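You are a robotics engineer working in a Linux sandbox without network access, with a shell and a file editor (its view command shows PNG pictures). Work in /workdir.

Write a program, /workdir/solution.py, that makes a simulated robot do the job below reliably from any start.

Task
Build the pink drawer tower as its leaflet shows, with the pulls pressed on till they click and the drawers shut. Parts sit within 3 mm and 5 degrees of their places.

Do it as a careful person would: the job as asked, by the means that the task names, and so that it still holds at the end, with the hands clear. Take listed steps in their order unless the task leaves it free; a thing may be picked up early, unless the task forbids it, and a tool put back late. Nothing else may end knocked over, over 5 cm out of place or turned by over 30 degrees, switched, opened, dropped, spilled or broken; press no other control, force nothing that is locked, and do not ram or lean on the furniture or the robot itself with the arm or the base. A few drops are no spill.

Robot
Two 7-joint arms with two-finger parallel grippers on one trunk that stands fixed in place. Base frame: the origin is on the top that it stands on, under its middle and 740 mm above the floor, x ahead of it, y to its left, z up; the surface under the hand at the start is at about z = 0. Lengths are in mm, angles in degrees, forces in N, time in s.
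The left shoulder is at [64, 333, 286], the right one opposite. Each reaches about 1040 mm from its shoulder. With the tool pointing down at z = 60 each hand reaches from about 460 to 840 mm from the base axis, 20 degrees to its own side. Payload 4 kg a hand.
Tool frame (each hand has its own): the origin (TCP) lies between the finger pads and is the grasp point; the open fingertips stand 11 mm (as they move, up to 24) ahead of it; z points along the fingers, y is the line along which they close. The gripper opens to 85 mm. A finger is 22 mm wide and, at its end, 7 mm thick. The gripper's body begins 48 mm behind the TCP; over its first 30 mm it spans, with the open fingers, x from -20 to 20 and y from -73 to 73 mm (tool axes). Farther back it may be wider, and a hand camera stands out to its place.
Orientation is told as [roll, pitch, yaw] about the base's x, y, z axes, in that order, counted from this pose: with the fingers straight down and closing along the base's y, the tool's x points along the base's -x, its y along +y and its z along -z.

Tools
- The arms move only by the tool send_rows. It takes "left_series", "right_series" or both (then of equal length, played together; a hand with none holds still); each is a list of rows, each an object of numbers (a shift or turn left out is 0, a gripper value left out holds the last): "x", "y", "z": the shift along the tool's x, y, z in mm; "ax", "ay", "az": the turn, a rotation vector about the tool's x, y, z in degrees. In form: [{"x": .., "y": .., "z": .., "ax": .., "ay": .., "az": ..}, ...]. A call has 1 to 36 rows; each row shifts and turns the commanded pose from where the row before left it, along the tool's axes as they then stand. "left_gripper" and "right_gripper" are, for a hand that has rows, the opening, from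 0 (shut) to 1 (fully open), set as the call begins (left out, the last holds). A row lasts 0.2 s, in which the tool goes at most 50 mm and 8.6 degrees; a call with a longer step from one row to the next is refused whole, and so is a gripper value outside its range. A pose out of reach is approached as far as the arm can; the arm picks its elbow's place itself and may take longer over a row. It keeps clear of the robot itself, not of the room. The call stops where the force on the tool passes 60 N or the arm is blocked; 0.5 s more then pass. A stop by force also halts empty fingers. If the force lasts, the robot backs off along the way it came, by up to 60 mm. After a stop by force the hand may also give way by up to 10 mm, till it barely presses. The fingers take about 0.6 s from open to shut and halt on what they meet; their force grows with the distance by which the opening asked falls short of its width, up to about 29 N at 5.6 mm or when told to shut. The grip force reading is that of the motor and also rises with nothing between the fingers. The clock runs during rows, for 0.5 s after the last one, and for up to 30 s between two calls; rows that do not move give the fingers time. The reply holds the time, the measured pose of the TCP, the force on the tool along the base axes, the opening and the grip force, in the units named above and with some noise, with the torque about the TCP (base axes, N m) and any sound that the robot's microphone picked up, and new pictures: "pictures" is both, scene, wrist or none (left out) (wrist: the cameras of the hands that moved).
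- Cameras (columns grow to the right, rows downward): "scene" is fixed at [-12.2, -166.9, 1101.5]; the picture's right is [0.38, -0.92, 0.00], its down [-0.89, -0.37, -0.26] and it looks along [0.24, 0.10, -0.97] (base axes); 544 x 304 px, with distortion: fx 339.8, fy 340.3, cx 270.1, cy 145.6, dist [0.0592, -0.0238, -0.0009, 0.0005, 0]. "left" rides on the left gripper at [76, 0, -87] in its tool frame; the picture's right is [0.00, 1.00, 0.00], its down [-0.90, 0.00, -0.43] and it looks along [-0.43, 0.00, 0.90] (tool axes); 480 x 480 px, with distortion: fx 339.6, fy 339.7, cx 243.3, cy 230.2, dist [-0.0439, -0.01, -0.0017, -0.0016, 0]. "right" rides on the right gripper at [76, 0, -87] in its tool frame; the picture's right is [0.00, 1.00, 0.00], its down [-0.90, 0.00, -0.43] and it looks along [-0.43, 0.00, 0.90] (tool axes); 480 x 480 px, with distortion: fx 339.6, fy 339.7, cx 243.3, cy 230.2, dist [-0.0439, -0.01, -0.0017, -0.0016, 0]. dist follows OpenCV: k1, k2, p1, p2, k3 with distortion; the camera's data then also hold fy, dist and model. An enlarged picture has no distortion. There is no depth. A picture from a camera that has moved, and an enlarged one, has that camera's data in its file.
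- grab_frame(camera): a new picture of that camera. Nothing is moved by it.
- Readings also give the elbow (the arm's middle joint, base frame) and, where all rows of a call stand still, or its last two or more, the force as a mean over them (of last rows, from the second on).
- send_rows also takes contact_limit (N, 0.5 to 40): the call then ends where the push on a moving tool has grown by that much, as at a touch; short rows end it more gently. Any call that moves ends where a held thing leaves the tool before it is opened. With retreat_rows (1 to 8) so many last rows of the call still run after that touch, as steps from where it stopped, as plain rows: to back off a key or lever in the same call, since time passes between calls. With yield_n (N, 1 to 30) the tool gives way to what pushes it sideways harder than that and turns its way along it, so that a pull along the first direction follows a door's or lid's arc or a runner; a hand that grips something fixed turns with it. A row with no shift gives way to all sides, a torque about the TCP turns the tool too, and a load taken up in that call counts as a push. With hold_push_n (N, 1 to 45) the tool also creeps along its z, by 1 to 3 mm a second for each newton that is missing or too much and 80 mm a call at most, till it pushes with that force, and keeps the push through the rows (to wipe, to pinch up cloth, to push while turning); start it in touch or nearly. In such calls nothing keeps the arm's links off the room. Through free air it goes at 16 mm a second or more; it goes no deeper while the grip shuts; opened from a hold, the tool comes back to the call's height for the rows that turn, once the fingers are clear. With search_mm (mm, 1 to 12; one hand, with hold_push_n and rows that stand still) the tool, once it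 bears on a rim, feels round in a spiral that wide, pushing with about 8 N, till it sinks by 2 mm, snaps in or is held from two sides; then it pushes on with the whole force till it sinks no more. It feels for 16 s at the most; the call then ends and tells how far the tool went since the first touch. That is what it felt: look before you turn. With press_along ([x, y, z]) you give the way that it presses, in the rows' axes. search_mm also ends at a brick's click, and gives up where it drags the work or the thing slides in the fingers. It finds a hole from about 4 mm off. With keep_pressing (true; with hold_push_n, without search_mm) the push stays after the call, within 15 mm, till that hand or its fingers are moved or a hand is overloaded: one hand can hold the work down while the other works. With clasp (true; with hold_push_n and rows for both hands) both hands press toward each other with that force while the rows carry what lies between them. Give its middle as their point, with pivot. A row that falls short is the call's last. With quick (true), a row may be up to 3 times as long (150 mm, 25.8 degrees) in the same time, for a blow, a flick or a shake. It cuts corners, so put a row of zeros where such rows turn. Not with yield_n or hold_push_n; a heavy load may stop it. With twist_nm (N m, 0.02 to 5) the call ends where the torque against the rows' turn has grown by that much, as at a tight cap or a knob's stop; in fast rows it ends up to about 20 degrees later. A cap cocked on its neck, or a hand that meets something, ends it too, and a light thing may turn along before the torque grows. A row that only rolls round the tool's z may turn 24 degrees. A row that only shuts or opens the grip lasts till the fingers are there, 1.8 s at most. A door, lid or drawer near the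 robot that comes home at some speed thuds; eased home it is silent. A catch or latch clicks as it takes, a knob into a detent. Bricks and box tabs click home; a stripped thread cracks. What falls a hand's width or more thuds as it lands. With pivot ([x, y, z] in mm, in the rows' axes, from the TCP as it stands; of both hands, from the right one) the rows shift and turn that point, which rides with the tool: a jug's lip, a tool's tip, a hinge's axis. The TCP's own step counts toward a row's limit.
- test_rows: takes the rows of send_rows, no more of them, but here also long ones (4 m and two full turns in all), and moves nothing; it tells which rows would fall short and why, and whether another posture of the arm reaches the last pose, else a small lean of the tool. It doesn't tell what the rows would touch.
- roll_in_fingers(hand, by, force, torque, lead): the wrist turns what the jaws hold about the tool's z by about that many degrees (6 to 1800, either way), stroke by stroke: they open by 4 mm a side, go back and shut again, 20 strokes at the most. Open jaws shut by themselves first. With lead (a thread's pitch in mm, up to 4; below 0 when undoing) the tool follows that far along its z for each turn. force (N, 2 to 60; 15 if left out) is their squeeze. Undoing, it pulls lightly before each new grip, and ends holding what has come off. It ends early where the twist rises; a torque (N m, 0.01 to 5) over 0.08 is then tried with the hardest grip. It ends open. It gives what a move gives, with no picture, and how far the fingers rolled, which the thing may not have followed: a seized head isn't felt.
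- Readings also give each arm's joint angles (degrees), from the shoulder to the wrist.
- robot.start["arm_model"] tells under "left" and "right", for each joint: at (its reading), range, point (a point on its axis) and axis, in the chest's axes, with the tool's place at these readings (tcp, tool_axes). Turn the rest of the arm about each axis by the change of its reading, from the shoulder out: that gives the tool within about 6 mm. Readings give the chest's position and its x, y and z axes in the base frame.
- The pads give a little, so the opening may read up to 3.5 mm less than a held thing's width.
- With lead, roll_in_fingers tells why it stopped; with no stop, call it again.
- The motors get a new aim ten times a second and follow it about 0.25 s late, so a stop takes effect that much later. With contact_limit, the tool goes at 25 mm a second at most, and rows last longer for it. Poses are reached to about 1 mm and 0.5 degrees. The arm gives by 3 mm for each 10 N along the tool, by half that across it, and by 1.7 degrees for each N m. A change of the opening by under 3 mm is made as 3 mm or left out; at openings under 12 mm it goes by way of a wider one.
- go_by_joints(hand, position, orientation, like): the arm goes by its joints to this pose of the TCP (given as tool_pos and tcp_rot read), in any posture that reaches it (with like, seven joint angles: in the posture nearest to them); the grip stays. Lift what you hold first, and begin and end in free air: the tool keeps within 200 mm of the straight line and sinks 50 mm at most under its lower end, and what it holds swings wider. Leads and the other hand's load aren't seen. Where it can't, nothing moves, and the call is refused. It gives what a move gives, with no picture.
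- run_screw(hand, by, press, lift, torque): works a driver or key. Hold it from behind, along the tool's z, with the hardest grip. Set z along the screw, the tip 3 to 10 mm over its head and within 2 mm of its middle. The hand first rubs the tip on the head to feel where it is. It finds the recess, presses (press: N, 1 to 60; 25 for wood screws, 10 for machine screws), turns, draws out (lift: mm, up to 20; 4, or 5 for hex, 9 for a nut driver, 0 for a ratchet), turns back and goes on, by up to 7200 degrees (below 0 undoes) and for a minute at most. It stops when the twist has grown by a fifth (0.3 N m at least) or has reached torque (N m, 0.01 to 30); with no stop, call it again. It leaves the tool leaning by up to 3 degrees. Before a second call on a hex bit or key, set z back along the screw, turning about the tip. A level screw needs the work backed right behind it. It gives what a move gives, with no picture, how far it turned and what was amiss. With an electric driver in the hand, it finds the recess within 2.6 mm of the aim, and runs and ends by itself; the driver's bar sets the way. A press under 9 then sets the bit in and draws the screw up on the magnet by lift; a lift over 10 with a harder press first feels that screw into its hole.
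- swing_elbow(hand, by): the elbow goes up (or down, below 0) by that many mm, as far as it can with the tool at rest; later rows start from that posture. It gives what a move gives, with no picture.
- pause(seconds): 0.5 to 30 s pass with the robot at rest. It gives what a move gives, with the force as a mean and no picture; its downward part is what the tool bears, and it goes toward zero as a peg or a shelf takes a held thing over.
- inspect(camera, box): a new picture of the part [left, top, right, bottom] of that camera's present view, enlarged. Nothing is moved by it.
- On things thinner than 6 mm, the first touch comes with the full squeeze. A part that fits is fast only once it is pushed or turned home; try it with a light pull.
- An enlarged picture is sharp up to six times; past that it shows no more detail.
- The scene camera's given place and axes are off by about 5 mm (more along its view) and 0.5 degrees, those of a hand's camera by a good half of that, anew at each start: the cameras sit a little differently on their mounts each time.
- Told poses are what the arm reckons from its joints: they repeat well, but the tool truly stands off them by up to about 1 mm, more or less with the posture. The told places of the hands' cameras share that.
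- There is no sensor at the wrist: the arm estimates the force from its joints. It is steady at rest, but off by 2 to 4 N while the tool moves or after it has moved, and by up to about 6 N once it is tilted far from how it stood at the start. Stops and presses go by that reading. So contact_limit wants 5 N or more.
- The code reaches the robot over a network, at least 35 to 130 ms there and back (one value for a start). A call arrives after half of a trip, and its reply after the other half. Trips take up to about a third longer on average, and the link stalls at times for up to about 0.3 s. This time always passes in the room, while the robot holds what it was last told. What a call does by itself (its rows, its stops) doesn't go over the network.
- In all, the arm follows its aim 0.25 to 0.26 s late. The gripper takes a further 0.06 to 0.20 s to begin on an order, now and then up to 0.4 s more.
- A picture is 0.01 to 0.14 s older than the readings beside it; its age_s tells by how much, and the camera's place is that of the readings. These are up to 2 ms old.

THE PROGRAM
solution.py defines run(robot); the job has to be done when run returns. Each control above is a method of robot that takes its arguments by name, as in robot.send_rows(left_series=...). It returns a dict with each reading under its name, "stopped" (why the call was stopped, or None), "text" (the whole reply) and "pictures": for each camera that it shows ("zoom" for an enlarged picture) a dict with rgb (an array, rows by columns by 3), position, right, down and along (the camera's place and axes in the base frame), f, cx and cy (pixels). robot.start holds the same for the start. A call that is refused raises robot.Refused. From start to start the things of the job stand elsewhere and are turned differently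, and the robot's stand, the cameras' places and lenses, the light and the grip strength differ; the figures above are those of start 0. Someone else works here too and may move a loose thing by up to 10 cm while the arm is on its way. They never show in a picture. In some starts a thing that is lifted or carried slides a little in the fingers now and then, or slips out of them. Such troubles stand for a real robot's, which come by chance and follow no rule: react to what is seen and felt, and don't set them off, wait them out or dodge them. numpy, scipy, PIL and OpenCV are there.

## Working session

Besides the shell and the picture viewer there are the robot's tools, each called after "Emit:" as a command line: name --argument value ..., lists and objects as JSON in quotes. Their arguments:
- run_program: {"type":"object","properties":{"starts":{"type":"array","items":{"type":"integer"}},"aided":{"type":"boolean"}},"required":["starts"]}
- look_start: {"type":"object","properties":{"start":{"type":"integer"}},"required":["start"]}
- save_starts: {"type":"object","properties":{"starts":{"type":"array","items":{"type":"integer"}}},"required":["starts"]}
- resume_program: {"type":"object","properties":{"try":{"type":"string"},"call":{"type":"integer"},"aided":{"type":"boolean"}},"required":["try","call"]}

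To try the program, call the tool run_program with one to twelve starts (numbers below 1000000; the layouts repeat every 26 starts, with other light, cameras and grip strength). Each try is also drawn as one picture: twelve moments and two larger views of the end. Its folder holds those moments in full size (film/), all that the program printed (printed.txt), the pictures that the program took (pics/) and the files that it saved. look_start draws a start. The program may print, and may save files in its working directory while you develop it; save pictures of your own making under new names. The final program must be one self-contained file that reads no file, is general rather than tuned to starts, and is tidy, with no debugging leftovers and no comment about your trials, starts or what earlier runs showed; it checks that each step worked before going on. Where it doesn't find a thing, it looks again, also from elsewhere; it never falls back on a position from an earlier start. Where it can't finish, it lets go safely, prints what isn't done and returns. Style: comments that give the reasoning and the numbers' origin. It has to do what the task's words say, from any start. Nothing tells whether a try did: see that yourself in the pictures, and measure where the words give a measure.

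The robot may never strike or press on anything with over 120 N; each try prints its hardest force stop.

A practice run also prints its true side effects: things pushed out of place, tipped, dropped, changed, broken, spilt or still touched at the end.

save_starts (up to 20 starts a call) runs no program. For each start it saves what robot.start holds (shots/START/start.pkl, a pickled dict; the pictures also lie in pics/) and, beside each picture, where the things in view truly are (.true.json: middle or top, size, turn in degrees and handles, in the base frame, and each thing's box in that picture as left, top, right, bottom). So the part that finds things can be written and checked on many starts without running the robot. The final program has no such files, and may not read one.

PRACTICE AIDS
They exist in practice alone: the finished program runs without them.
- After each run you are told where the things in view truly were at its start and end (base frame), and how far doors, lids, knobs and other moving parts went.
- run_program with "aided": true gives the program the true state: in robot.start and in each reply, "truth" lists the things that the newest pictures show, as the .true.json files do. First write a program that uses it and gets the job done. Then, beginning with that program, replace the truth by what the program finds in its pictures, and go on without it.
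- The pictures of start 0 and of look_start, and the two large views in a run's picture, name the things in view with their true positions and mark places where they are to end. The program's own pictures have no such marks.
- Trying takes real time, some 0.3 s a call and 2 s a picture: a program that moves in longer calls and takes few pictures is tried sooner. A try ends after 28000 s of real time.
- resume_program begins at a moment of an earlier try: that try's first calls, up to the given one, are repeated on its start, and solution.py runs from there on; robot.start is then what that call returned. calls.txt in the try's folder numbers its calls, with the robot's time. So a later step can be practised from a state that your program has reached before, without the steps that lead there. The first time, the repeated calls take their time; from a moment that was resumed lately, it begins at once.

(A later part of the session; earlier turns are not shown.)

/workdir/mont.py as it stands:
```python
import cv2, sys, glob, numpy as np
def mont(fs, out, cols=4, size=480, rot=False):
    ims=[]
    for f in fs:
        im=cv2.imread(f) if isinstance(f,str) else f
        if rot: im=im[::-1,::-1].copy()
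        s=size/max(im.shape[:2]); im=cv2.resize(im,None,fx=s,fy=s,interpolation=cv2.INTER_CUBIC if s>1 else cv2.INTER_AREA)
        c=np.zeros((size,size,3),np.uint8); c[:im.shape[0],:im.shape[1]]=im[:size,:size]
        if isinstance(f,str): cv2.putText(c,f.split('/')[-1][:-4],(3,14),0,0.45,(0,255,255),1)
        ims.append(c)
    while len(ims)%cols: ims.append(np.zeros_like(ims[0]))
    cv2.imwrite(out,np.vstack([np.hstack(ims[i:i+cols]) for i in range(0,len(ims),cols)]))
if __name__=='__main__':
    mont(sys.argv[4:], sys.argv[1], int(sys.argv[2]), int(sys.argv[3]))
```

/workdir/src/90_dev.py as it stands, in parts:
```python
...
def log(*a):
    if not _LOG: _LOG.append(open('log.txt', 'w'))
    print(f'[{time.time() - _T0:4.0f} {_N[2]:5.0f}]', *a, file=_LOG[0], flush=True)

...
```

```bash
cd /workdir && for s in 162 158 173 178 181 176; do echo "== $s"; tail -1 runs/029_start$s/log.txt; cat runs/029_start$s/printed.txt | head -5; W=700 ./sm 029_start$s | grep -E '<|NOTE|SLID|!|"|CK' ; done
```

```text
== 162
[1320  1475] NOTE done
4: pull R w26.0 c1.68 se.47 se.74 ha.49 to.71 ho.62 v6 ha.60 "heard: snap" pressed [ 0.5 -0.1 -9.7] snap to.66 ho.63 ch.79 ok
10: pull R w26.0 c1.87 se.63 ha.70 to.64 ho.63 "heard: snap" v2 ha.90 to.66 ho.63 ch.87 ok
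16: pull L w26.0 c12.28 STOP se.53 ha.09(f111) v1 se.79 pull R w26.0 c2.72 se.60 ha.70 to.61 ho.58 "heard: snap" v1 ha.83 to.66 ho.68 ch.88 ok
20: to.66 ho.64 drawer 0 is out by -0.54 to.66 ho.63 drawer 1 is out by -0.22 to.64 ho.67 drawer 2 is out by -0.87 NOTE done
== 158
[1875  2042] NOTE done
 found Counter({'wall': 6, 'drawer': 3, 'divider': 3, 'pull': 3, 'shelf': 2, 'top': 1, 'base': 1, 'cu found Counter({'wall': 6, 'drawer': 3, 'divider': 3, 'pull': 3, 'shelf': 2, 'top': 1, 'base': 1, 'cu se.74 se.70 se.77 se.33(f004) an.68 NOTE any 11 76 [-0.42 0.23 0.88 6.14] 0.0
1: wall R w12 c0.17 se.70 ha.57 to.74 v1 ha.65 to.81 ch.62 CK[-1.5,-0.4,0.4,-0.3,2.0,-0.1]
2: wall R w12 c0.27 se.73 ha.57 to.71 v1 ha.58 to.70 ch.62 CK[1.8,-0.1,0.9,-0.2,-2.3,-0.1]
4: pull R w26.0 c6.75 STOP se.53 ha.53 v2 se.73 pull L w26.0 c2.07 se.72 ha.63 to.66 TM[2.6,0.4,-0.9,-0.2] ho.59 "heard: snap" v2 ha.80 to.65 ho.54 ch.79 ok
6: drawer 0 is out by 1.02 shelf R w26.5 c0.24 se.65 <the shelf slipped out of the fingers> !stopped in row 1 (right hand): the held thing left the tool; the comma! <the right arm was stopped: stopped in row 1 (right h> NOTE stray 0.64 0.07 [ 218. -75. 29. 49. 7. -158.] se.61 an.61 NOTE any 578 580 [-0.57 0. 0.82 28.99] 0.05 to.59 ch.63 ok shelf L w23.5 c1.16 se.61 ha.63 to.54 v0 ha.57 ch.60 ok
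8: wall R w12 c0.22 se.72 ha.64 to.65 v6 ha.63 SLID[0,0,6,0,0,0] to.59 ch.63 ok
10: pull R w26.0 c2.72 se.66 ha.74 to.62 ho.57 "heard: snap" v1 ha.87 to.67 ho.70 ch.88 ok
11: divider R w3.0 c0.03 se.78 ha.65 to.72 ho.53 v0 ha.66 to.70 ho.70 ch.73 ok to.67 ch.71 ok to.56 ch.70 CK[1.1,0.1,0.1,-0.0,-1.9,-0.1]
12: drawer 1 is out by 0.22 shelf L w26.5 c0.42 se.59 !stopped in row 11 (left hand): the held thing left the tool; the comma! "heard: thud" <the shelf slipped out of the fingers> NOTE stray 0.65 0.0 [ 441. 211. 5. -1. -4. -110.] se.53 an.53 NOTE any 415 417 [-0.01 0.01 1. 0.25] 0.0 shelf R w26.5 c0.25 se.66 ha.63 to.70 v1 ha.61 ch.68 ok
16: pull R w26.0 c4.14 STOP se.45 se.77 !stopped in row 21 (right hand): the held thing left the tool; the comm! "heard: thud" <the pull slipped out of the fingers> NOTE stray 0.67 0.0 [ 460. -251. 13. 78. 51. 44.] se.38(f123) an.59 NOTE any 25 67 [-0.02 -1. -0.01 3.51] 0.0 pull R w22.0 c9.35 STOP se.55 ha.18(f126) SLID[0,-1,4,0,0,0] v0 se.56 an.54 NOTE any 45 43 [ 0.99 -0.09 -0.06 11.19] 0.0 pull R w26.0 c6.53 STOP se.55 ha.74 SLID[0,0,4,0,1,0] v-0 se.63 pull R w26.0 c4.43 se.45 se.64 ha.69 to.66 ho.45 "heard: snap" v2 ha.63 to.67 ho.61 ch.59 ok
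17: divider R w3.0 c0.03 se.73 ha.64 SLID[0,1,4,0,0,-1] to.67 ho.58 v-4 ha.54 <the divider has turned in the fingers, or does not r> to.68 ch.70 ok to.67 ch.65 ok ha.63 to.66 ho.64 v-4 ha.54 <the divider has turned in the fingers, or does not r> to.69 ch.68 ok to.58 ch.59 ok ha.63 to.64 ho.54 v20 ha.57 re.69 NOTE realign [-0.5 0.7 -0.3 -0. -0. 0.3] 0.69 328 v-4 ha.55 <the divider has turned in the fingers, or does not r> to.69 ch.70 ok to.58 ch.59 ok ha.67 v-4 se.71 divider R w3.0 c0.15 se.76 ha.47 to.68 ho.64 v3 ha.56 to.69 ho.76 ch.59 ok to.66 ch.62 ok to.64 ch.64 CK[1.2,-0.2,0.7,0.0,-2.3,0.0]
18: drawer 2 is out by 5.49 to.64 ho.67 drawer 2 is out by -0.02 top R w18.4 c0.0 se.75 !stopped in row 1 (right hand): the held thing left the tool; the comma! <the top slipped out of the fingers> NOTE stray 0.68 0.0 [465. -32. 1. 1. -1. -99.] se.49 an.50 NOTE any 335 355 [ 0.01 -0.04 1. 0.18] 0.0 top R w18.4 c0.08 se.73 ha.65 to.58 v0 ha.62 ch.65 ok
19: cup L w42 c0.22 se.54 ha.56 SLID[3,-1,0,0,0,0] to.62 TM[2.1,-1.1,0.3,-0.5] v-1 ha.49 to.66 ch.54 ok
20: to.67 TM[-2.9,0.9,-0.3,0.5] ho.63 drawer 0 is out by 0.92 to.68 ho.64 drawer 1 is out by -0.77 to.64 ho.66 drawer 2 is out by -1.13 NOTE done
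== 173
[2752  2754] NOTE done
2: wall R w12 c0.17 se.66 ha.49 to.66 TM[-1.7,-0.8,-0.8,-0.1] v0 ha.58 to.71 ch.60 CK[1.4,0.1,0.6,-0.1,-2.4,-0.0]
4: pull R w26.0 c1.75 se.42 se.66 ha.58 to.71 TM[-1.6,-0.7,-0.4,0.2] ho.67 "heard: snap" v0 ha.55 to.71 ho.71 ch.88 ok
5: divider R w3.0 c0.19 se.74 ha.67 SLID[0,1,4,0,0,0] to.68 ho.66 v-2 ha.65 SLID[0,0,5,0,0,0] to.67 ho.72 ch.73 ok to.58 ch.61 ok to.59 ch.00(f043) CK[-3.0,-3.0,0.0,-0.0,-0.0,0.0] to.73 ch.72 ok
6: drawer 0 is out by 0.41 shelf R w26.5 c0.24 se.63 ha.65 to.70 v15 ha.63 re.65 NOTE realign [-0.2 -0.3 0. -0. -0. -0.1] 0.65 96 v0 ha.67 ch.66 ok
7: wall R w12 c0.29 se.69 ha.65 SLID[0,1,3,0,0,0] to.54 v-1 ha.57 to.70 ch.67 ok
10: pull R w26.0 c3.77 STOP se.54 ha.65 v-1 se.75 pull R w26.0 c1.75 se.52 !stopped in row 5 (right hand): the held thing left the tool; the comma! <the pull slipped out of the fingers> NOTE stray 0.67 0.0 [372. 52. 3. 1. 44. 175.] se.76 an.76 NOTE any 102 103 [-0. 0.52 0.85 5.67] 0.0 pull L w26.0 c1.91 se.62 ha.72 SLID[-3,0,1,0,0,0] to.71 ho.51 "heard: snap" v-0 ha.47 to.69 ho.67 ch.85 ok
11: divider R w3.0 c0.04 se.72 ha.64 to.70 ho.49 v2 ha.57 to.65 ho.68 ch.75 ok to.62 ch.64 ok to.62 ch.00(f096) CK[-3.0,-3.0,-0.0,0.0,0.0,0.0] to.71 ch.70 ok
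16: pull L w26.0 c5.77 STOP se.55 !stopped in row 10 (left hand): the held thing left the tool; the comma! "heard: thud" <the pull slipped out of the fingers> NOTE stray 0.23 0.57 [ 407. -448. 55. 17. 0. -145.] NOTE stray 0.77 0.0 [ 293. -427. 12. 41. -76. 41.] se.63 an.63 NOTE any 72 72 [ 1. 0.03 0. 11.95] 0.0 pull L w22.0 c10.13 STOP se.39(f125) se.68 ha.20(f127) v-1 se.54 an.54 NOTE any 53 55 [ 1. 0.08 0.01 13.19] 0.0 pull R w21.0 c8.64 STOP se.55 ha.74 v1 se.66 pull R w21.0 c6.44 STOP se.54 ha.53 SLID[0,1,1,0,-3,0] v-1 se.50 an.53 NOTE any 40 49 [0.04 0.11 0.99 4.91] 0.0 pull L w26.0 c0.94 se.32(f137) se.53 an.53 NOTE any 53 55 [ 0.04 -0.05 1. 3.32] 0.0 ha.23(f140) to.62 ho.56 v7 ha.37(f
17: divider R w3.0 c0.03 se.75 ha.58 to.69 ho.61 v2 ha.63 to.65 ho.70 ch.76 ok to.61 TM[0.5,1.0,1.8,0.0] ch.59 ok to.55 ch.00(f216) CK[-3.0,-3.0,0.0,-0.0,-0.0,0.0] to.72 TM[-0.7,-0.3,-1.8,0.0] ch.72 ok
19: cup R w42 c0.24 se.49 se.41 an.41 NOTE any 74 73 [ 0.01 0. 1. -1.13] 0.0 ha.57 to.73 v-1 ha.44 to.63 TM[0.5,-1.6,-0.2,-0.3] ch.59 CK[-0.3,0.6,-2.1,-0.1,-0.4,0.1]
20: to.63 ho.56 drawer 0 is out by 0.14 to.62 ho.63 drawer 1 is out by 0.88 to.64 ho.67 drawer 2 is out by -0.5 NOTE done
== 178
[1436  1473] NOTE done
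 found Counter({'wall': 6, 'drawer': 3, 'divider': 3, 'pull': 3, 'shelf': 2, 'top': 1, 'base': 1, 'cu found Counter({'wall': 6, 'drawer': 3, 'divider': 3, 'pull': 3, 'shelf': 2, 'top': 1, 'base': 1, 'cu se.56 an.56 NOTE any 301 302 [-0.01 -0.02 1. -0.3 ] 0.0 se.77 se.77 se.68
2: wall R w12 c0.2 se.67 ha.59 to.71 v1 ha.65 to.76 ch.63 CK[1.5,-0.0,0.5,0.2,-2.1,0.0]
4: pull L w26.0 c2.2 se.66 ha.58 to.66 ho.58 "heard: snap" v1 ha.65 to.68 ho.74 ch.72 ok
9: drawer R w2.8 c0.13 se.79 ha.47 to.65 v34 ha.50 re.54 NOTE realign [0.1 0.7 0.1 0. 0. 0. ] 0.54 242 v0 ha.58 to.61 ch.74 ok
10: pull R w26.0 c2.73 se.59 ha.73 to.65 TM[0.8,1.6,-0.2,-0.2] ho.64 "heard: snap" v1 ha.81 to.66 ho.75 ch.86 ok
16: pull R w26.0 c3.3 se.65 ha.72 to.66 TM[0.9,2.8,-0.0,-0.4] ho.67 "heard: snap" v1 ha.87 to.65 ho.74 ch.88 ok
19: cup L w42 c0.06 se.49 se.29(f138) an.33(f139) NOTE any 21 38 [ 0. -0.01 1. -1.18] 0.0 <a cup is not where it was> NOTE stray 0.52 0.0 [ 328. -275. -2. 1. -1. 174.] se.50 an.51 NOTE any 121 126 [ 0. 0.01 1. -0.22] 0.0 cup L w42 c0.06 se.47 se.33(f143) an.34(f144) NOTE any 37 43 [-0. -0.01 1. -1.1 ] 0.0 <a cup is not where it was> NOTE stray 0.53 0.0 [ 328. -275. -3. 0. -0. 85.] se.51 an.52 NOTE any 129 130 [-0.01 -0. 1. -0.07] 0.0 cup L w42 c0.06 se.54 ha.52 to.72 v-1 ha.52 to.65 ch.49 ok
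20: to.71 ho.59 drawer 0 is out by 1.45 to.71 ho.63 drawer 1 is out by 1.41 to.68 ho.61 drawer 2 is out by -0.4 NOTE done
== 181
[1391  1462] NOTE done
 found Counter({'wall': 6, 'drawer': 3, 'divider': 3, 'pull': 3, 'shelf': 2, 'top': 1, 'base': 1, 'cu found Counter({'wall': 6, 'drawer': 3, 'divider': 3, 'pull': 3, 'shelf': 2, 'top': 1, 'base': 1, 'cu se.54 an.54 NOTE any 293 292 [ 0.01 -0. 1. -2.02] 0.0 se.71 se.82 se.71
1: wall L w12 c0.42 se.59 ha.44 to.71 TM[0.3,0.4,-2.8,-0.0] v-0 ha.56 to.67 ch.60 CK[-1.7,-0.1,0.3,-0.0,1.9,-0.5]
4: pull R w26.0 c2.32 se.56 ha.61 to.66 TM[1.2,-0.3,3.0,-0.3] ho.63 "heard: snap" v0 ha.59 to.66 ho.71 ch.78 ok
10: pull R w26.0 c2.4 se.67 ha.75 to.54 ho.60 "heard: snap" v0 ha.85 to.55 ho.65 ch.80 ok
11: divider R w3.0 c0.1 se.73 ha.62 to.60 ho.53 v0 ha.64 SLID[0,0,5,0,0,0] to.61 ho.57 ch.71 ok to.57 ch.63 ok to.59 ch.59 ok
16: pull L w26.0 c4.0 STOP se.52 ha.26(f111) v-1 se.65 pull L w26.0 c1.58 se.43 se.65 ha.52 to.62 ho.50 "heard: snap" v1 ha.56 to.63 ho.64 ch.59 ok
18: drawer 2 is out by -0.12 top L w18.4 c0.44 se.74 ha.63 SLID[3,-1,1,0,0,2] to.52 TM[-1.6,0.0,-2.6,-0.0] v0 ha.60 ch.69 ok
19: cup R w42 c0.09 se.51 ha.41 to.66 TM[1.2,-0.1,3.1,-0.3] v-0 ha.44 SLID[-1,-1,3,0,3,0] to.64 ch.50 CK[0.3,1.1,-2.3,0.2,0.2,-0.1]
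20: to.64 ho.00(f146) drawer 0 is out by 0.09 to.70 TM[-1.6,-0.5,-2.7,0.2] ho.00(f148) drawer 1 is out by 0.19 to.67 ho.62 drawer 2 is out by -0.95 NOTE done
== 176
[1453  1603] NOTE done
3: drawer L w2.8 c0.15 se.73 ha.58 to.70 TM[-1.6,-0.8,0.4,0.1] v33 ha.58 re.61 NOTE realign [ 0. 0.3 -0.1 -0. -0. 0. ] 0.61 273 v0 ha.59 to.71 ch.69 ok
4: pull R w26.0 c2.38 se.59 ha.61 to.72 TM[1.9,0.3,0.2,-0.2] ho.63 "heard: snap" v0 ha.60 SLID[0,0,0,0,-3,0] to.72 ho.76 ch.86 ok
10: pull R w26.0 c2.01 se.75 ha.77 to.64 ho.63 "heard: snap" v0 ha.89 to.65 ho.70 ch.79 ok
12: drawer 1 is out by 0.31 shelf L w26.5 c0.32 se.69 ha.68 to.64 TM[-0.9,-2.4,0.1,0.2] <the left arm fell short> to.68 ch.67 ok to.70 ch.69 ok ha.68 to.72 v0 ha.68 ch.68 ok
14: wall R w12 c0.02 se.66 ha.59 to.65 v0 ha.62 to.54 ch.61 CK[-1.6,-0.1,-0.0,0.8,3.4,-0.2]
16: pull L w26.0 c10.5 STOP se.59 "left hand out of reach, approached as far as the arm can: row 28 " <the left arm fell short> pull L w26.0 c8.19 STOP se.43 se.86 "left hand out of reach, approached as far as the arm can: row 5 (" <the left arm fell short> ha.58 v-0 se.67 pull R w26.0 c2.36 se.63 ha.52 to.72 ho.64 "heard: snap" v1 ha.55 SLID[-1,0,0,0,-5,0] re.68 NOTE realign [-0. 0.2 0. -0. 0. -0. ] 0.68 39 v0 ha.54 to.70 ho.72 ch.68 ok
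19: cup R w42 c0.18 se.48 se.43 an.43 NOTE any 90 88 [-0. -0. 1. -0.22] 0.0 ha.51 to.74 v-2 ha.44 to.58 ch.53 CK[0.4,0.2,-2.0,0.5,0.5,-0.1]
20: to.67 ho.00(f158) drawer 0 is out by 1.01 to.62 ho.53 drawer 1 is out by -0.01 to.64 ho.64 drawer 2 is out by -0.3 NOTE done
```

```bash
cd /workdir && ls runs/029_start181/film | tail -5; python3 mont.py /tmp/m.png 3 480 runs/029_start178/f138* runs/029_start178/f139* runs/029_start178/f137* runs/029_start181/f146* runs/029_start181/f148* runs/029_start176/f158*; ls runs/029_start178/f13[789]*; W=2500 ./sm 029_start173 16 16
```

```text
07_650s.png
08_902s.png
09_1115s.png
10_1313s.png
11_1462s.png
runs/029_start178/f137_see_cup0.jpg
runs/029_start178/f138_see_cup0.jpg
runs/029_start178/f138_see_cup1.jpg
runs/029_start178/f139_any_cup0.jpg
runs/029_start178/f139_any_cup1.jpg
16: pull L w26.0 c5.77 STOP se.55 !stopped in row 10 (left hand): the held thing left the tool; the comma! "heard: thud" <the pull slipped out of the fingers> NOTE stray 0.23 0.57 [ 407. -448. 55. 17. 0. -145.] NOTE stray 0.77 0.0 [ 293. -427. 12. 41. -76. 41.] se.63 an.63 NOTE any 72 72 [ 1. 0.03 0. 11.95] 0.0 pull L w22.0 c10.13 STOP se.39(f125) se.68 ha.20(f127) v-1 se.54 an.54 NOTE any 53 55 [ 1. 0.08 0.01 13.19] 0.0 pull R w21.0 c8.64 STOP se.55 ha.74 v1 se.66 pull R w21.0 c6.44 STOP se.54 ha.53 SLID[0,1,1,0,-3,0] v-1 se.50 an.53 NOTE any 40 49 [0.04 0.11 0.99 4.91] 0.0 pull L w26.0 c0.94 se.32(f137) se.53 an.53 NOTE any 53 55 [ 0.04 -0.05 1. 3.32] 0.0 ha.23(f140) to.62 ho.56 v7 ha.37(f143) SLID[0,1,7,0,0,0] pressed [ 1.1 -1.1 -21.2] to.64 ho.63 ch.00(f146) ok to.66 ho.65 ch.31(f149) CK[2.6,-2.6,-0.2,0.1,0.1,-0.0] to.62 ho.63 ch.38(f152) ok se.18(f153) an.57 NOTE any -12 18 [-0.84 0.48 0.27 17.79] 0.0 <the pull does not sit right> to.68 TM[0.8,-0.2,1.7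,-0.0] ch.68 ok to.66 ch.00(f158) ok to.71 ch.69 ok pull R w28.0 c11.2 STOP se.27(f161) se.29(f162) an.34(f163) NOTE any 7 16 [-0.34 -0.88 0.32 7.19] 0.0 <a pull is not where it was> NOTE stray 0.64 0.0 [303. -99. 10. 146. -94. -2.] se.61 an.60 NOTE any 69 69 [-0.01 -0.03 -1. 8.89] 0.0 to.62 ch.64 ok to.58 ch.54 ok pull L w30.0 c11.82 STOP se.50 ha.61 v1 se.67 pull R w22.0 c9.6 STOP se.44 se.66 ha.38(f175) v0 se.70 pull R w22.0 c9.6 STOP se.44 se.65 ha.55 v0 se.67 pull L w22.0 c9.68 STOP se.48 se.63 ha.59 v-0 se.67 pull L w22.0 c9.74 STOP se.53 ha.56 v1 se.67 pull L w26.0 c11.35 STOP se.46 se.66 !stopped in row 5 (left hand): the held thing left the tool; the comman! <the pull slipped out of the fingers> NOTE stray 0.65 0.0 [366. 62. 14. 83. -31. -26.] se.65 an.65 NOTE any 84 84 [-0.01 1. -0.01 14.6 ] 0.0 pull L w26.0 c5.7 STOP se.45 se.60 ha.49 v-1 se.74 pull R w26.0 c1.63 se.43 se.73 ha.74 to.66 ho.57 "heard: snap" v1 ha.89 to.62 ho.60 ch.83 ok[ WARN:0@0.084] global loadsave.cpp:275 findDecoder imread_('runs/029_start181/f146*'): can't open/read file: check file path/integrity
Traceback (most recent call last):
  File "/workdir/mont.py", line 14, in <module>
    mont(sys.argv[4:], sys.argv[1], int(sys.argv[2]), int(sys.argv[3]))
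    ~~~~^^^^^^^^^^^^^^^^^^^^^^^^^^^^^^^^^^^^^^^^^^^^^^^^^^^^^^^^^^^^^^^
  File "/workdir/mont.py", line 7, in mont
    s=size/max(im.shape[:2]); im=cv2.resize(im,None,fx=s,fy=s,interpolation=cv2.INTER_CUBIC if s>1 else cv2.INTER_AREA)
               ^^^^^^^^
AttributeError: 'NoneType' object has no attribute 'shape'
```

View /tmp/m.png

```text
The path /tmp/m.png does not exist. Please provide a valid path.
```

```bash
cd /workdir && python3 mont.py /tmp/m.png 4 380 runs/029_start178/f137* runs/029_start178/f138* runs/029_start181/f145* runs/029_start181/f147* runs/029_start176/f157* runs/029_start173/f140* runs/029_start173/f143*; W=260 ./lg 029_start181 20 20 | head -20
```

```text
[1376 1438] === checkpoint 20 at call 704
[1380 1445] fit f145 tower match 0.64 seen 522 doubt [0.09 0.12 0.25 0.2 0.23 0.13]
[1380 1445] tower moved [0.3 0.76 0.03 0.01 0.05 0.06]
[1381 1445] fit f146 host match 0.00 seen 0 doubt 0.0
[1381 1445] drawer at [-0. -1.09 8.84 0. 0. 0. ]
[1381 1445] drawer 0 is out by 0.09
[1386 1455] fit f147 tower match 0.70 seen 466 doubt [0.09 0.11 0.25 0.21 0.23 0.14]
[1386 1455] tower moved [-1.64 -0.54 -2.73 0.05 -0.09 0.25]
[1386 1455] fit f148 host match 0.00 seen 0 doubt 0.0
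[1386 1455] drawer at [ 0. -1.19 50.75 0. 0. 0. ]
[1386 1455] drawer 1 is out by 0.19
[1389 1457] fit f149 tower match 0.67 seen 574 doubt [0.09 0.13 0.28 0.21 0.22 0.14]
[1389 1457] tower moved [ 0.13 -0.25 0.04 -0.05 0.02 0.04]
[1389 1457] fit f150 host match 0.62 seen 56 doubt [0.38 0.39 0.2 0.1 0.1 0.33]
[1389 1457] drawer at [ 0.14 -0.05 92.81 0. 0. 0.1 ]
[1389 1457] drawer 2 is out by -0.95
[1391 1462] NOTE done
```

View /tmp/m.png

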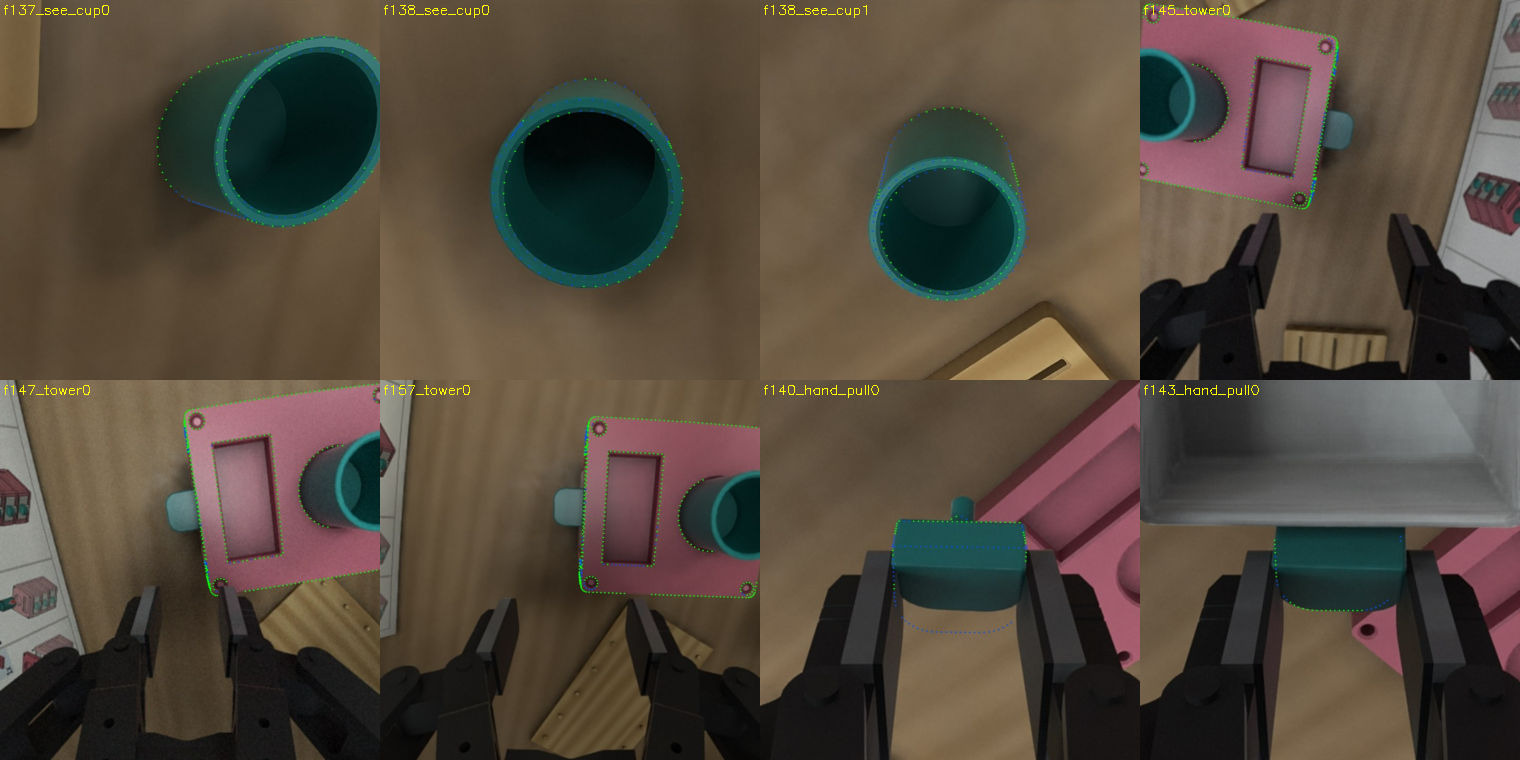

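```bash
cd /workdir && python3 mont.py /tmp/m.png 4 380 runs/029_start173/f134* runs/029_start173/f136* runs/029_start173/f137* runs/029_start173/f139* ; W=230 ./lg 029_start173 16 16 | grep -A26 "f133 " | cut -c13-; ls runs/029_start173/f13[3-9]*
```

```text
fit f133 see_pull match 0.54 seen 109 doubt [0.21 0.4 0.5 0.19 0.2 1.04]
merits [31, -6, -10, -8, -7, -13, -2, -1] moved [-0.3 0.7 -0.1 -1.5 -0. 0. ]
fit f134 hand_pull match 0.53 seen 68 doubt [0.6 0.28 0.96 0.97 1.81 0.92]
slid [ 0.09 1.12 1.02 0.04 -2.75 -0.04]
. send_ r 7 {'contact_limit': 8.0} [365.2, 69.6, 23.4] [-0.1, 55.4, 119.6] lag [0.1 1.5 9.9] F [-2.4, -1.3, -0.8] w 20.7 q [80, 75, 16, 56, 24, 90, -139] {'stopped in row 7 (right hand)': "the force on the tool changed
lowered [ 0.11 -0.14 -0.7 0.01 0.23 -0.33]
fit f135 see_pull match 0.50 seen 166 doubt [0.29 0.28 0.65 2.81 2.68 1.15]
merits [40, -13, 6, -14, 11, -11, 1, -8] moved [-0. -3.1 -2.5 5.1 -2.3 -0.3]
fit f136 any_pull match 0.53 seen 173 doubt [0.16 0.19 0.66 2.86 2.61 1.12]
NOTE any 40 49 [0.04 0.11 0.99 4.91] 0.0
PLAN pull [375. 56. 9.] left width 26.0 cost 0.94 leans 7 0 
lookout [ 27. 104. 70.] 2.16
fit f137 see_pull match 0.32 seen 100 doubt [0.17 0.32 0.58 0.2 0.2 1.05]
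merits [7, -13, -8, -15, -5, -14, -10, -14] moved [ 2.6 -1.4 0. -0. -0. -0.3]
fit f138 see_pull match 0.53 seen 197 doubt [0.27 0.34 0.43 2.86 2.67 1.17]
merits [53, -16, -1, -11, 21, -12, 1, -16] moved [ 1.6 -2.1 -4.6 -8.1 0.5 -0.2]
fit f139 any_pull match 0.53 seen 195 doubt [0.15 0.19 0.44 2.85 2.62 1.08]
NOTE any 53 55 [ 0.04 -0.05 1. 3.32] 0.0
lookout [ 25. -24. 34.] 0.57
fit f140 hand_pull match 0.23 seen 92 doubt [0.63 0.32 1.12 0.94 2.49 0.87]
slid [ 0.17 1.11 0.1 -0.28 0. 0.58]
fit f141 tower match 0.62 seen 205 doubt [0.15 0.18 0.28 0.24 0.24 0.19]
tower moved [-0.21 0.81 0.77 0.02 0.05 0.2 ]
fit f142 host match 0.56 seen 501 doubt [0.12 0.08 0.17 0.1 0.1 0.15]
drawer at [ 0.17 -1.12 92.81 0.01 0.01 0.23]
. send_ l 6 {'contact_limit': 8.0} [260.1, -79.4, 137.9] [-0.1, -0.2, -44.2] lag [ 2.6 -1.7 14.1] F [0.8, -0.2, -1.5] w 26.4 q [56, 31, -12, 99, 8, 50, 153] {'stopped in row 4 (left hand)': "the force on the tool chang
lowered [-0.04 -1.33 6.76 -0.21 0.08 -0.05]
runs/029_start173/f133_see_pull0.jpg
runs/029_start173/f134_hand_pull0.jpg
runs/029_start173/f135_see_pull0.jpg
runs/029_start173/f135_see_pull1.jpg
runs/029_start173/f136_any_pull0.jpg
runs/029_start173/f136_any_pull1.jpg
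runs/029_start173/f137_see_pull0.jpg
runs/029_start173/f138_see_pull0.jpg
runs/029_start173/f138_see_pull1.jpg
runs/029_start173/f139_any_pull0.jpg
runs/029_start173/f139_any_pull1.jpg
```

View /tmp/m.png

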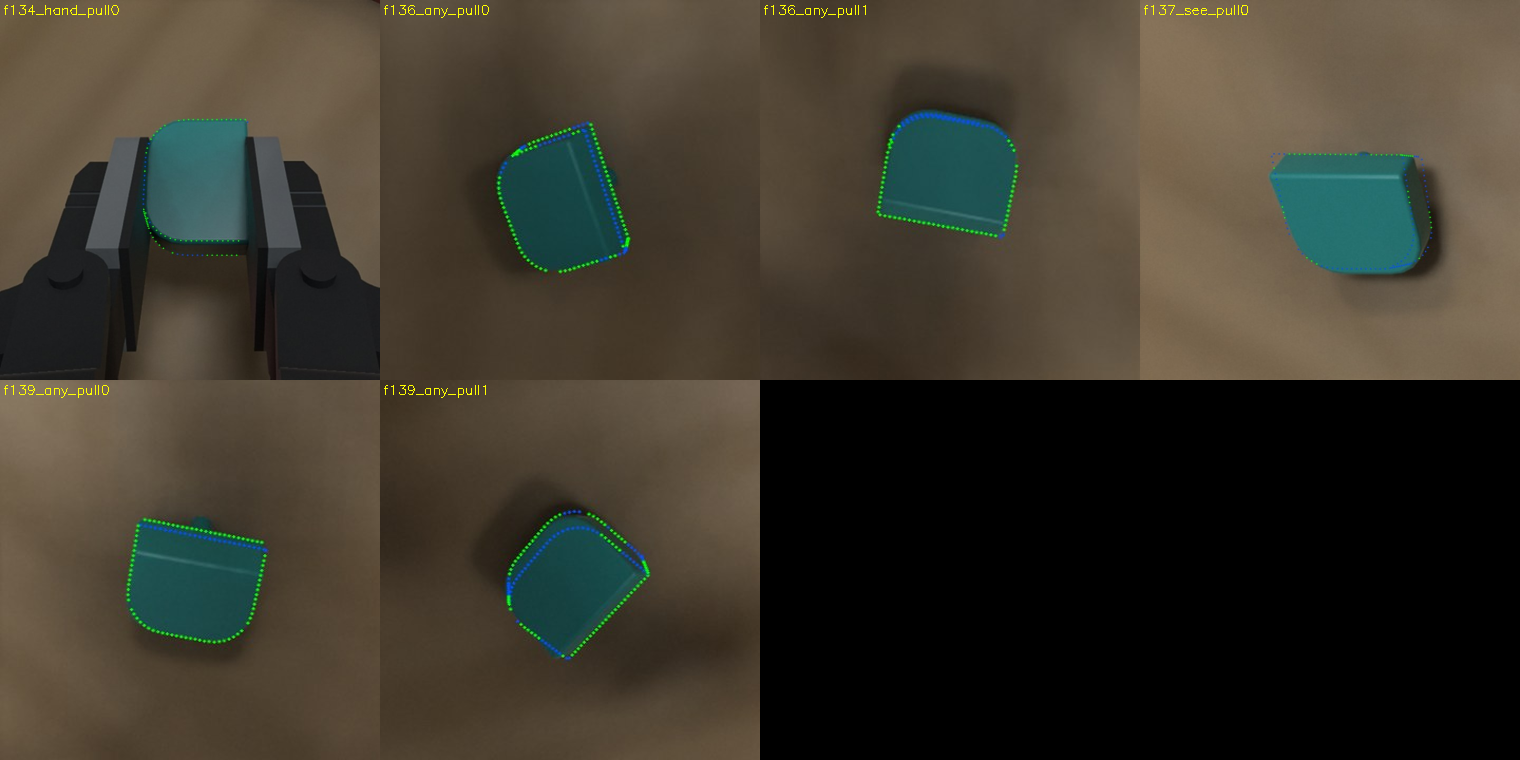

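```bash
cd /workdir && cat > t39.py <<'EOF'
import re, glob, numpy as np, collections, sys
def nums(s): return np.array([float(x) for x in re.findall(r'-?\d+\.?\d*(?:e-?\d+)?', s)])
by = collections.defaultdict(list)
for f in sorted(glob.glob('runs/02[1-9]*/log.txt')):
    run = f.split('/')[1]
    L = [l[l.find(']') + 1:].strip() for l in open(f)]
    L = [l for l in L if l.startswith(('fit f', 'lowered', 'SETBACK', 'PLAN', '==='))]
    for i, t in enumerate(L[:-1]):
        w = t.split()
        if t.startswith('fit f') and w[2].startswith('hand_') and ' tower ' in L[i + 1] and not L[i - 1].startswith('lowered'):
            rest = L[i + 1:]; end = next((k for k, l in enumerate(rest) if l.startswith(('SETBACK', '===', 'PLAN'))), -1)
            by[w[2]].append((float(w[4]), run, w[1], w[6], rest[end][:50]))
for k, v in by.items():
    v.sort(); print(k, len(v), np.percentile([x[0] for x in v], [5, 25, 50]).round(2))
    for x in v[:5]:
        if x[0] < 0.45: print('   ', x)
EOF
python3 t39.py; cat t30.py
```

```text
hand_wall 159 [0.44 0.53 0.59]
    (0.32, '021_start36', 'f110', '183', 'SETBACK the wall does not sit right')
    (0.34, '021_start36', 'f011', '206', 'SETBACK the wall does not go in')
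    (0.35, '021_start41', 'f014', '189', '=== checkpoint 2 at call 275')
    (0.38, '021_start41', 'f008', '184', 'SETBACK the wall does not go in')
    (0.39, '021_start41', 'f006', '185', 'SETBACK the wall does not go in')
hand_drawer 85 [0.44 0.49 0.53]
    (0.34, '022_start48', 'f103', '281', 'SETBACK something is in the way of the drawer')
    (0.41, '022_start54', 'f021', '235', '=== checkpoint 4 at call 193')
    (0.42, '022_start54', 'f126', '232', '=== checkpoint 16 at call 674')
    (0.44, '022_start50', 'f058', '233', '=== checkpoint 10 at call 359')
    (0.44, '022_start53', 'f020', '245', '=== checkpoint 4 at call 184')
hand_pull 77 [0.35 0.53 0.67]
    (0.23, '023_start53', 'f006', '71', '=== checkpoint 11 at call 440')
    (0.23, '029_start173', 'f140', '92', 'SETBACK the pull does not sit right')
    (0.34, '021_start44', 'f021', '68', '=== checkpoint 5 at call 210')
    (0.35, '024_start79', 'f076', '92', '=== checkpoint 11 at call 459')
    (0.35, '026_start67', 'f050', '78', '=== checkpoint 5 at call 305')
hand_divider 103 [0.45 0.6  0.65]
    (0.09, '021_start41', 'f108', '57', 'SETBACK the divider does not go in')
    (0.1, '022_start54', 'f101', '48', '=== checkpoint 12 at call 569')
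    (0.17, '021_start41', 'f060', '57', '=== checkpoint 6 at call 584')
    (0.17, '021_start41', 'f105', '57', 'SETBACK the divider does not go in')
    (0.35, '022_start54', 'f036', '47', '=== checkpoint 6 at call 256')
hand_shelf 52 [0.57 0.61 0.63]
hand_top 17 [0.63 0.65 0.66]
hand_cup 13 [0.42 0.51 0.56]
    (0.41, '029_start181', 'f140', '234', '=== checkpoint 20 at call 704')
    (0.43, '024_start79', 'f150', '227', '=== checkpoint 20 at call 744')
from dev import *
import sys, re, time
S.log = S.log_fit = lambda *a: None
def ck_of(run):
    out, ck = {}, 1
    for l in open(glob.glob(f'runs/{run}*')[0] + '/log.txt'):
        if '=== checkpoint' in l: ck = int(l.split('checkpoint')[1].split()[0])
        m = re.search(r'fit f(\d+)', l)
        if m: out[int(m[1])] = ck
    return out
ims = []
for spec in sys.argv[2:]:
    run, _, ns = spec.partition(':'); cks = ck_of(run)
    for r in fits(run, ('see_',)):
        if len(r.pics) != 2 or (ns and str(r.n) not in ns.split(',')) or (not ns and r.name != 'see_pull'): continue
        job = state(run, cks[r.n]); w = job.world; kind = r.kinds[0][0]
        part = min((p for p in w.loose if p.kind == kind), key=lambda p: S.norm(p.middle - r.prior[:3, 3])); part.pose = r.prior; part.lost = True
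        ps = pictures(r); t = time.time()
        ok = job.watch.make_out(part, ps); f = job.watch.last
        print(run[-3:], r.n, r.name, ok, round(f.match, 2), f.pose[2], round(time.time() - t), flush=True)
        for im in draw(f, 0.8):
            im = np.ascontiguousarray(cv2.resize(im, (384, 384))[62:322, 62:322]); cv2.putText(im, f'{run[-3:]} {r.n} {f.match:.2f}', (5, 20), 0, .6, (255, 255, 255), 1); ims.append(im)
while len(ims) % 8: ims.append(0 * ims[0])
cv2.imwrite(f'tmp/{sys.argv[1]}.png', np.vstack([np.hstack(ims[i:i + 8]) for i in range(0, len(ims), 8)]))
```

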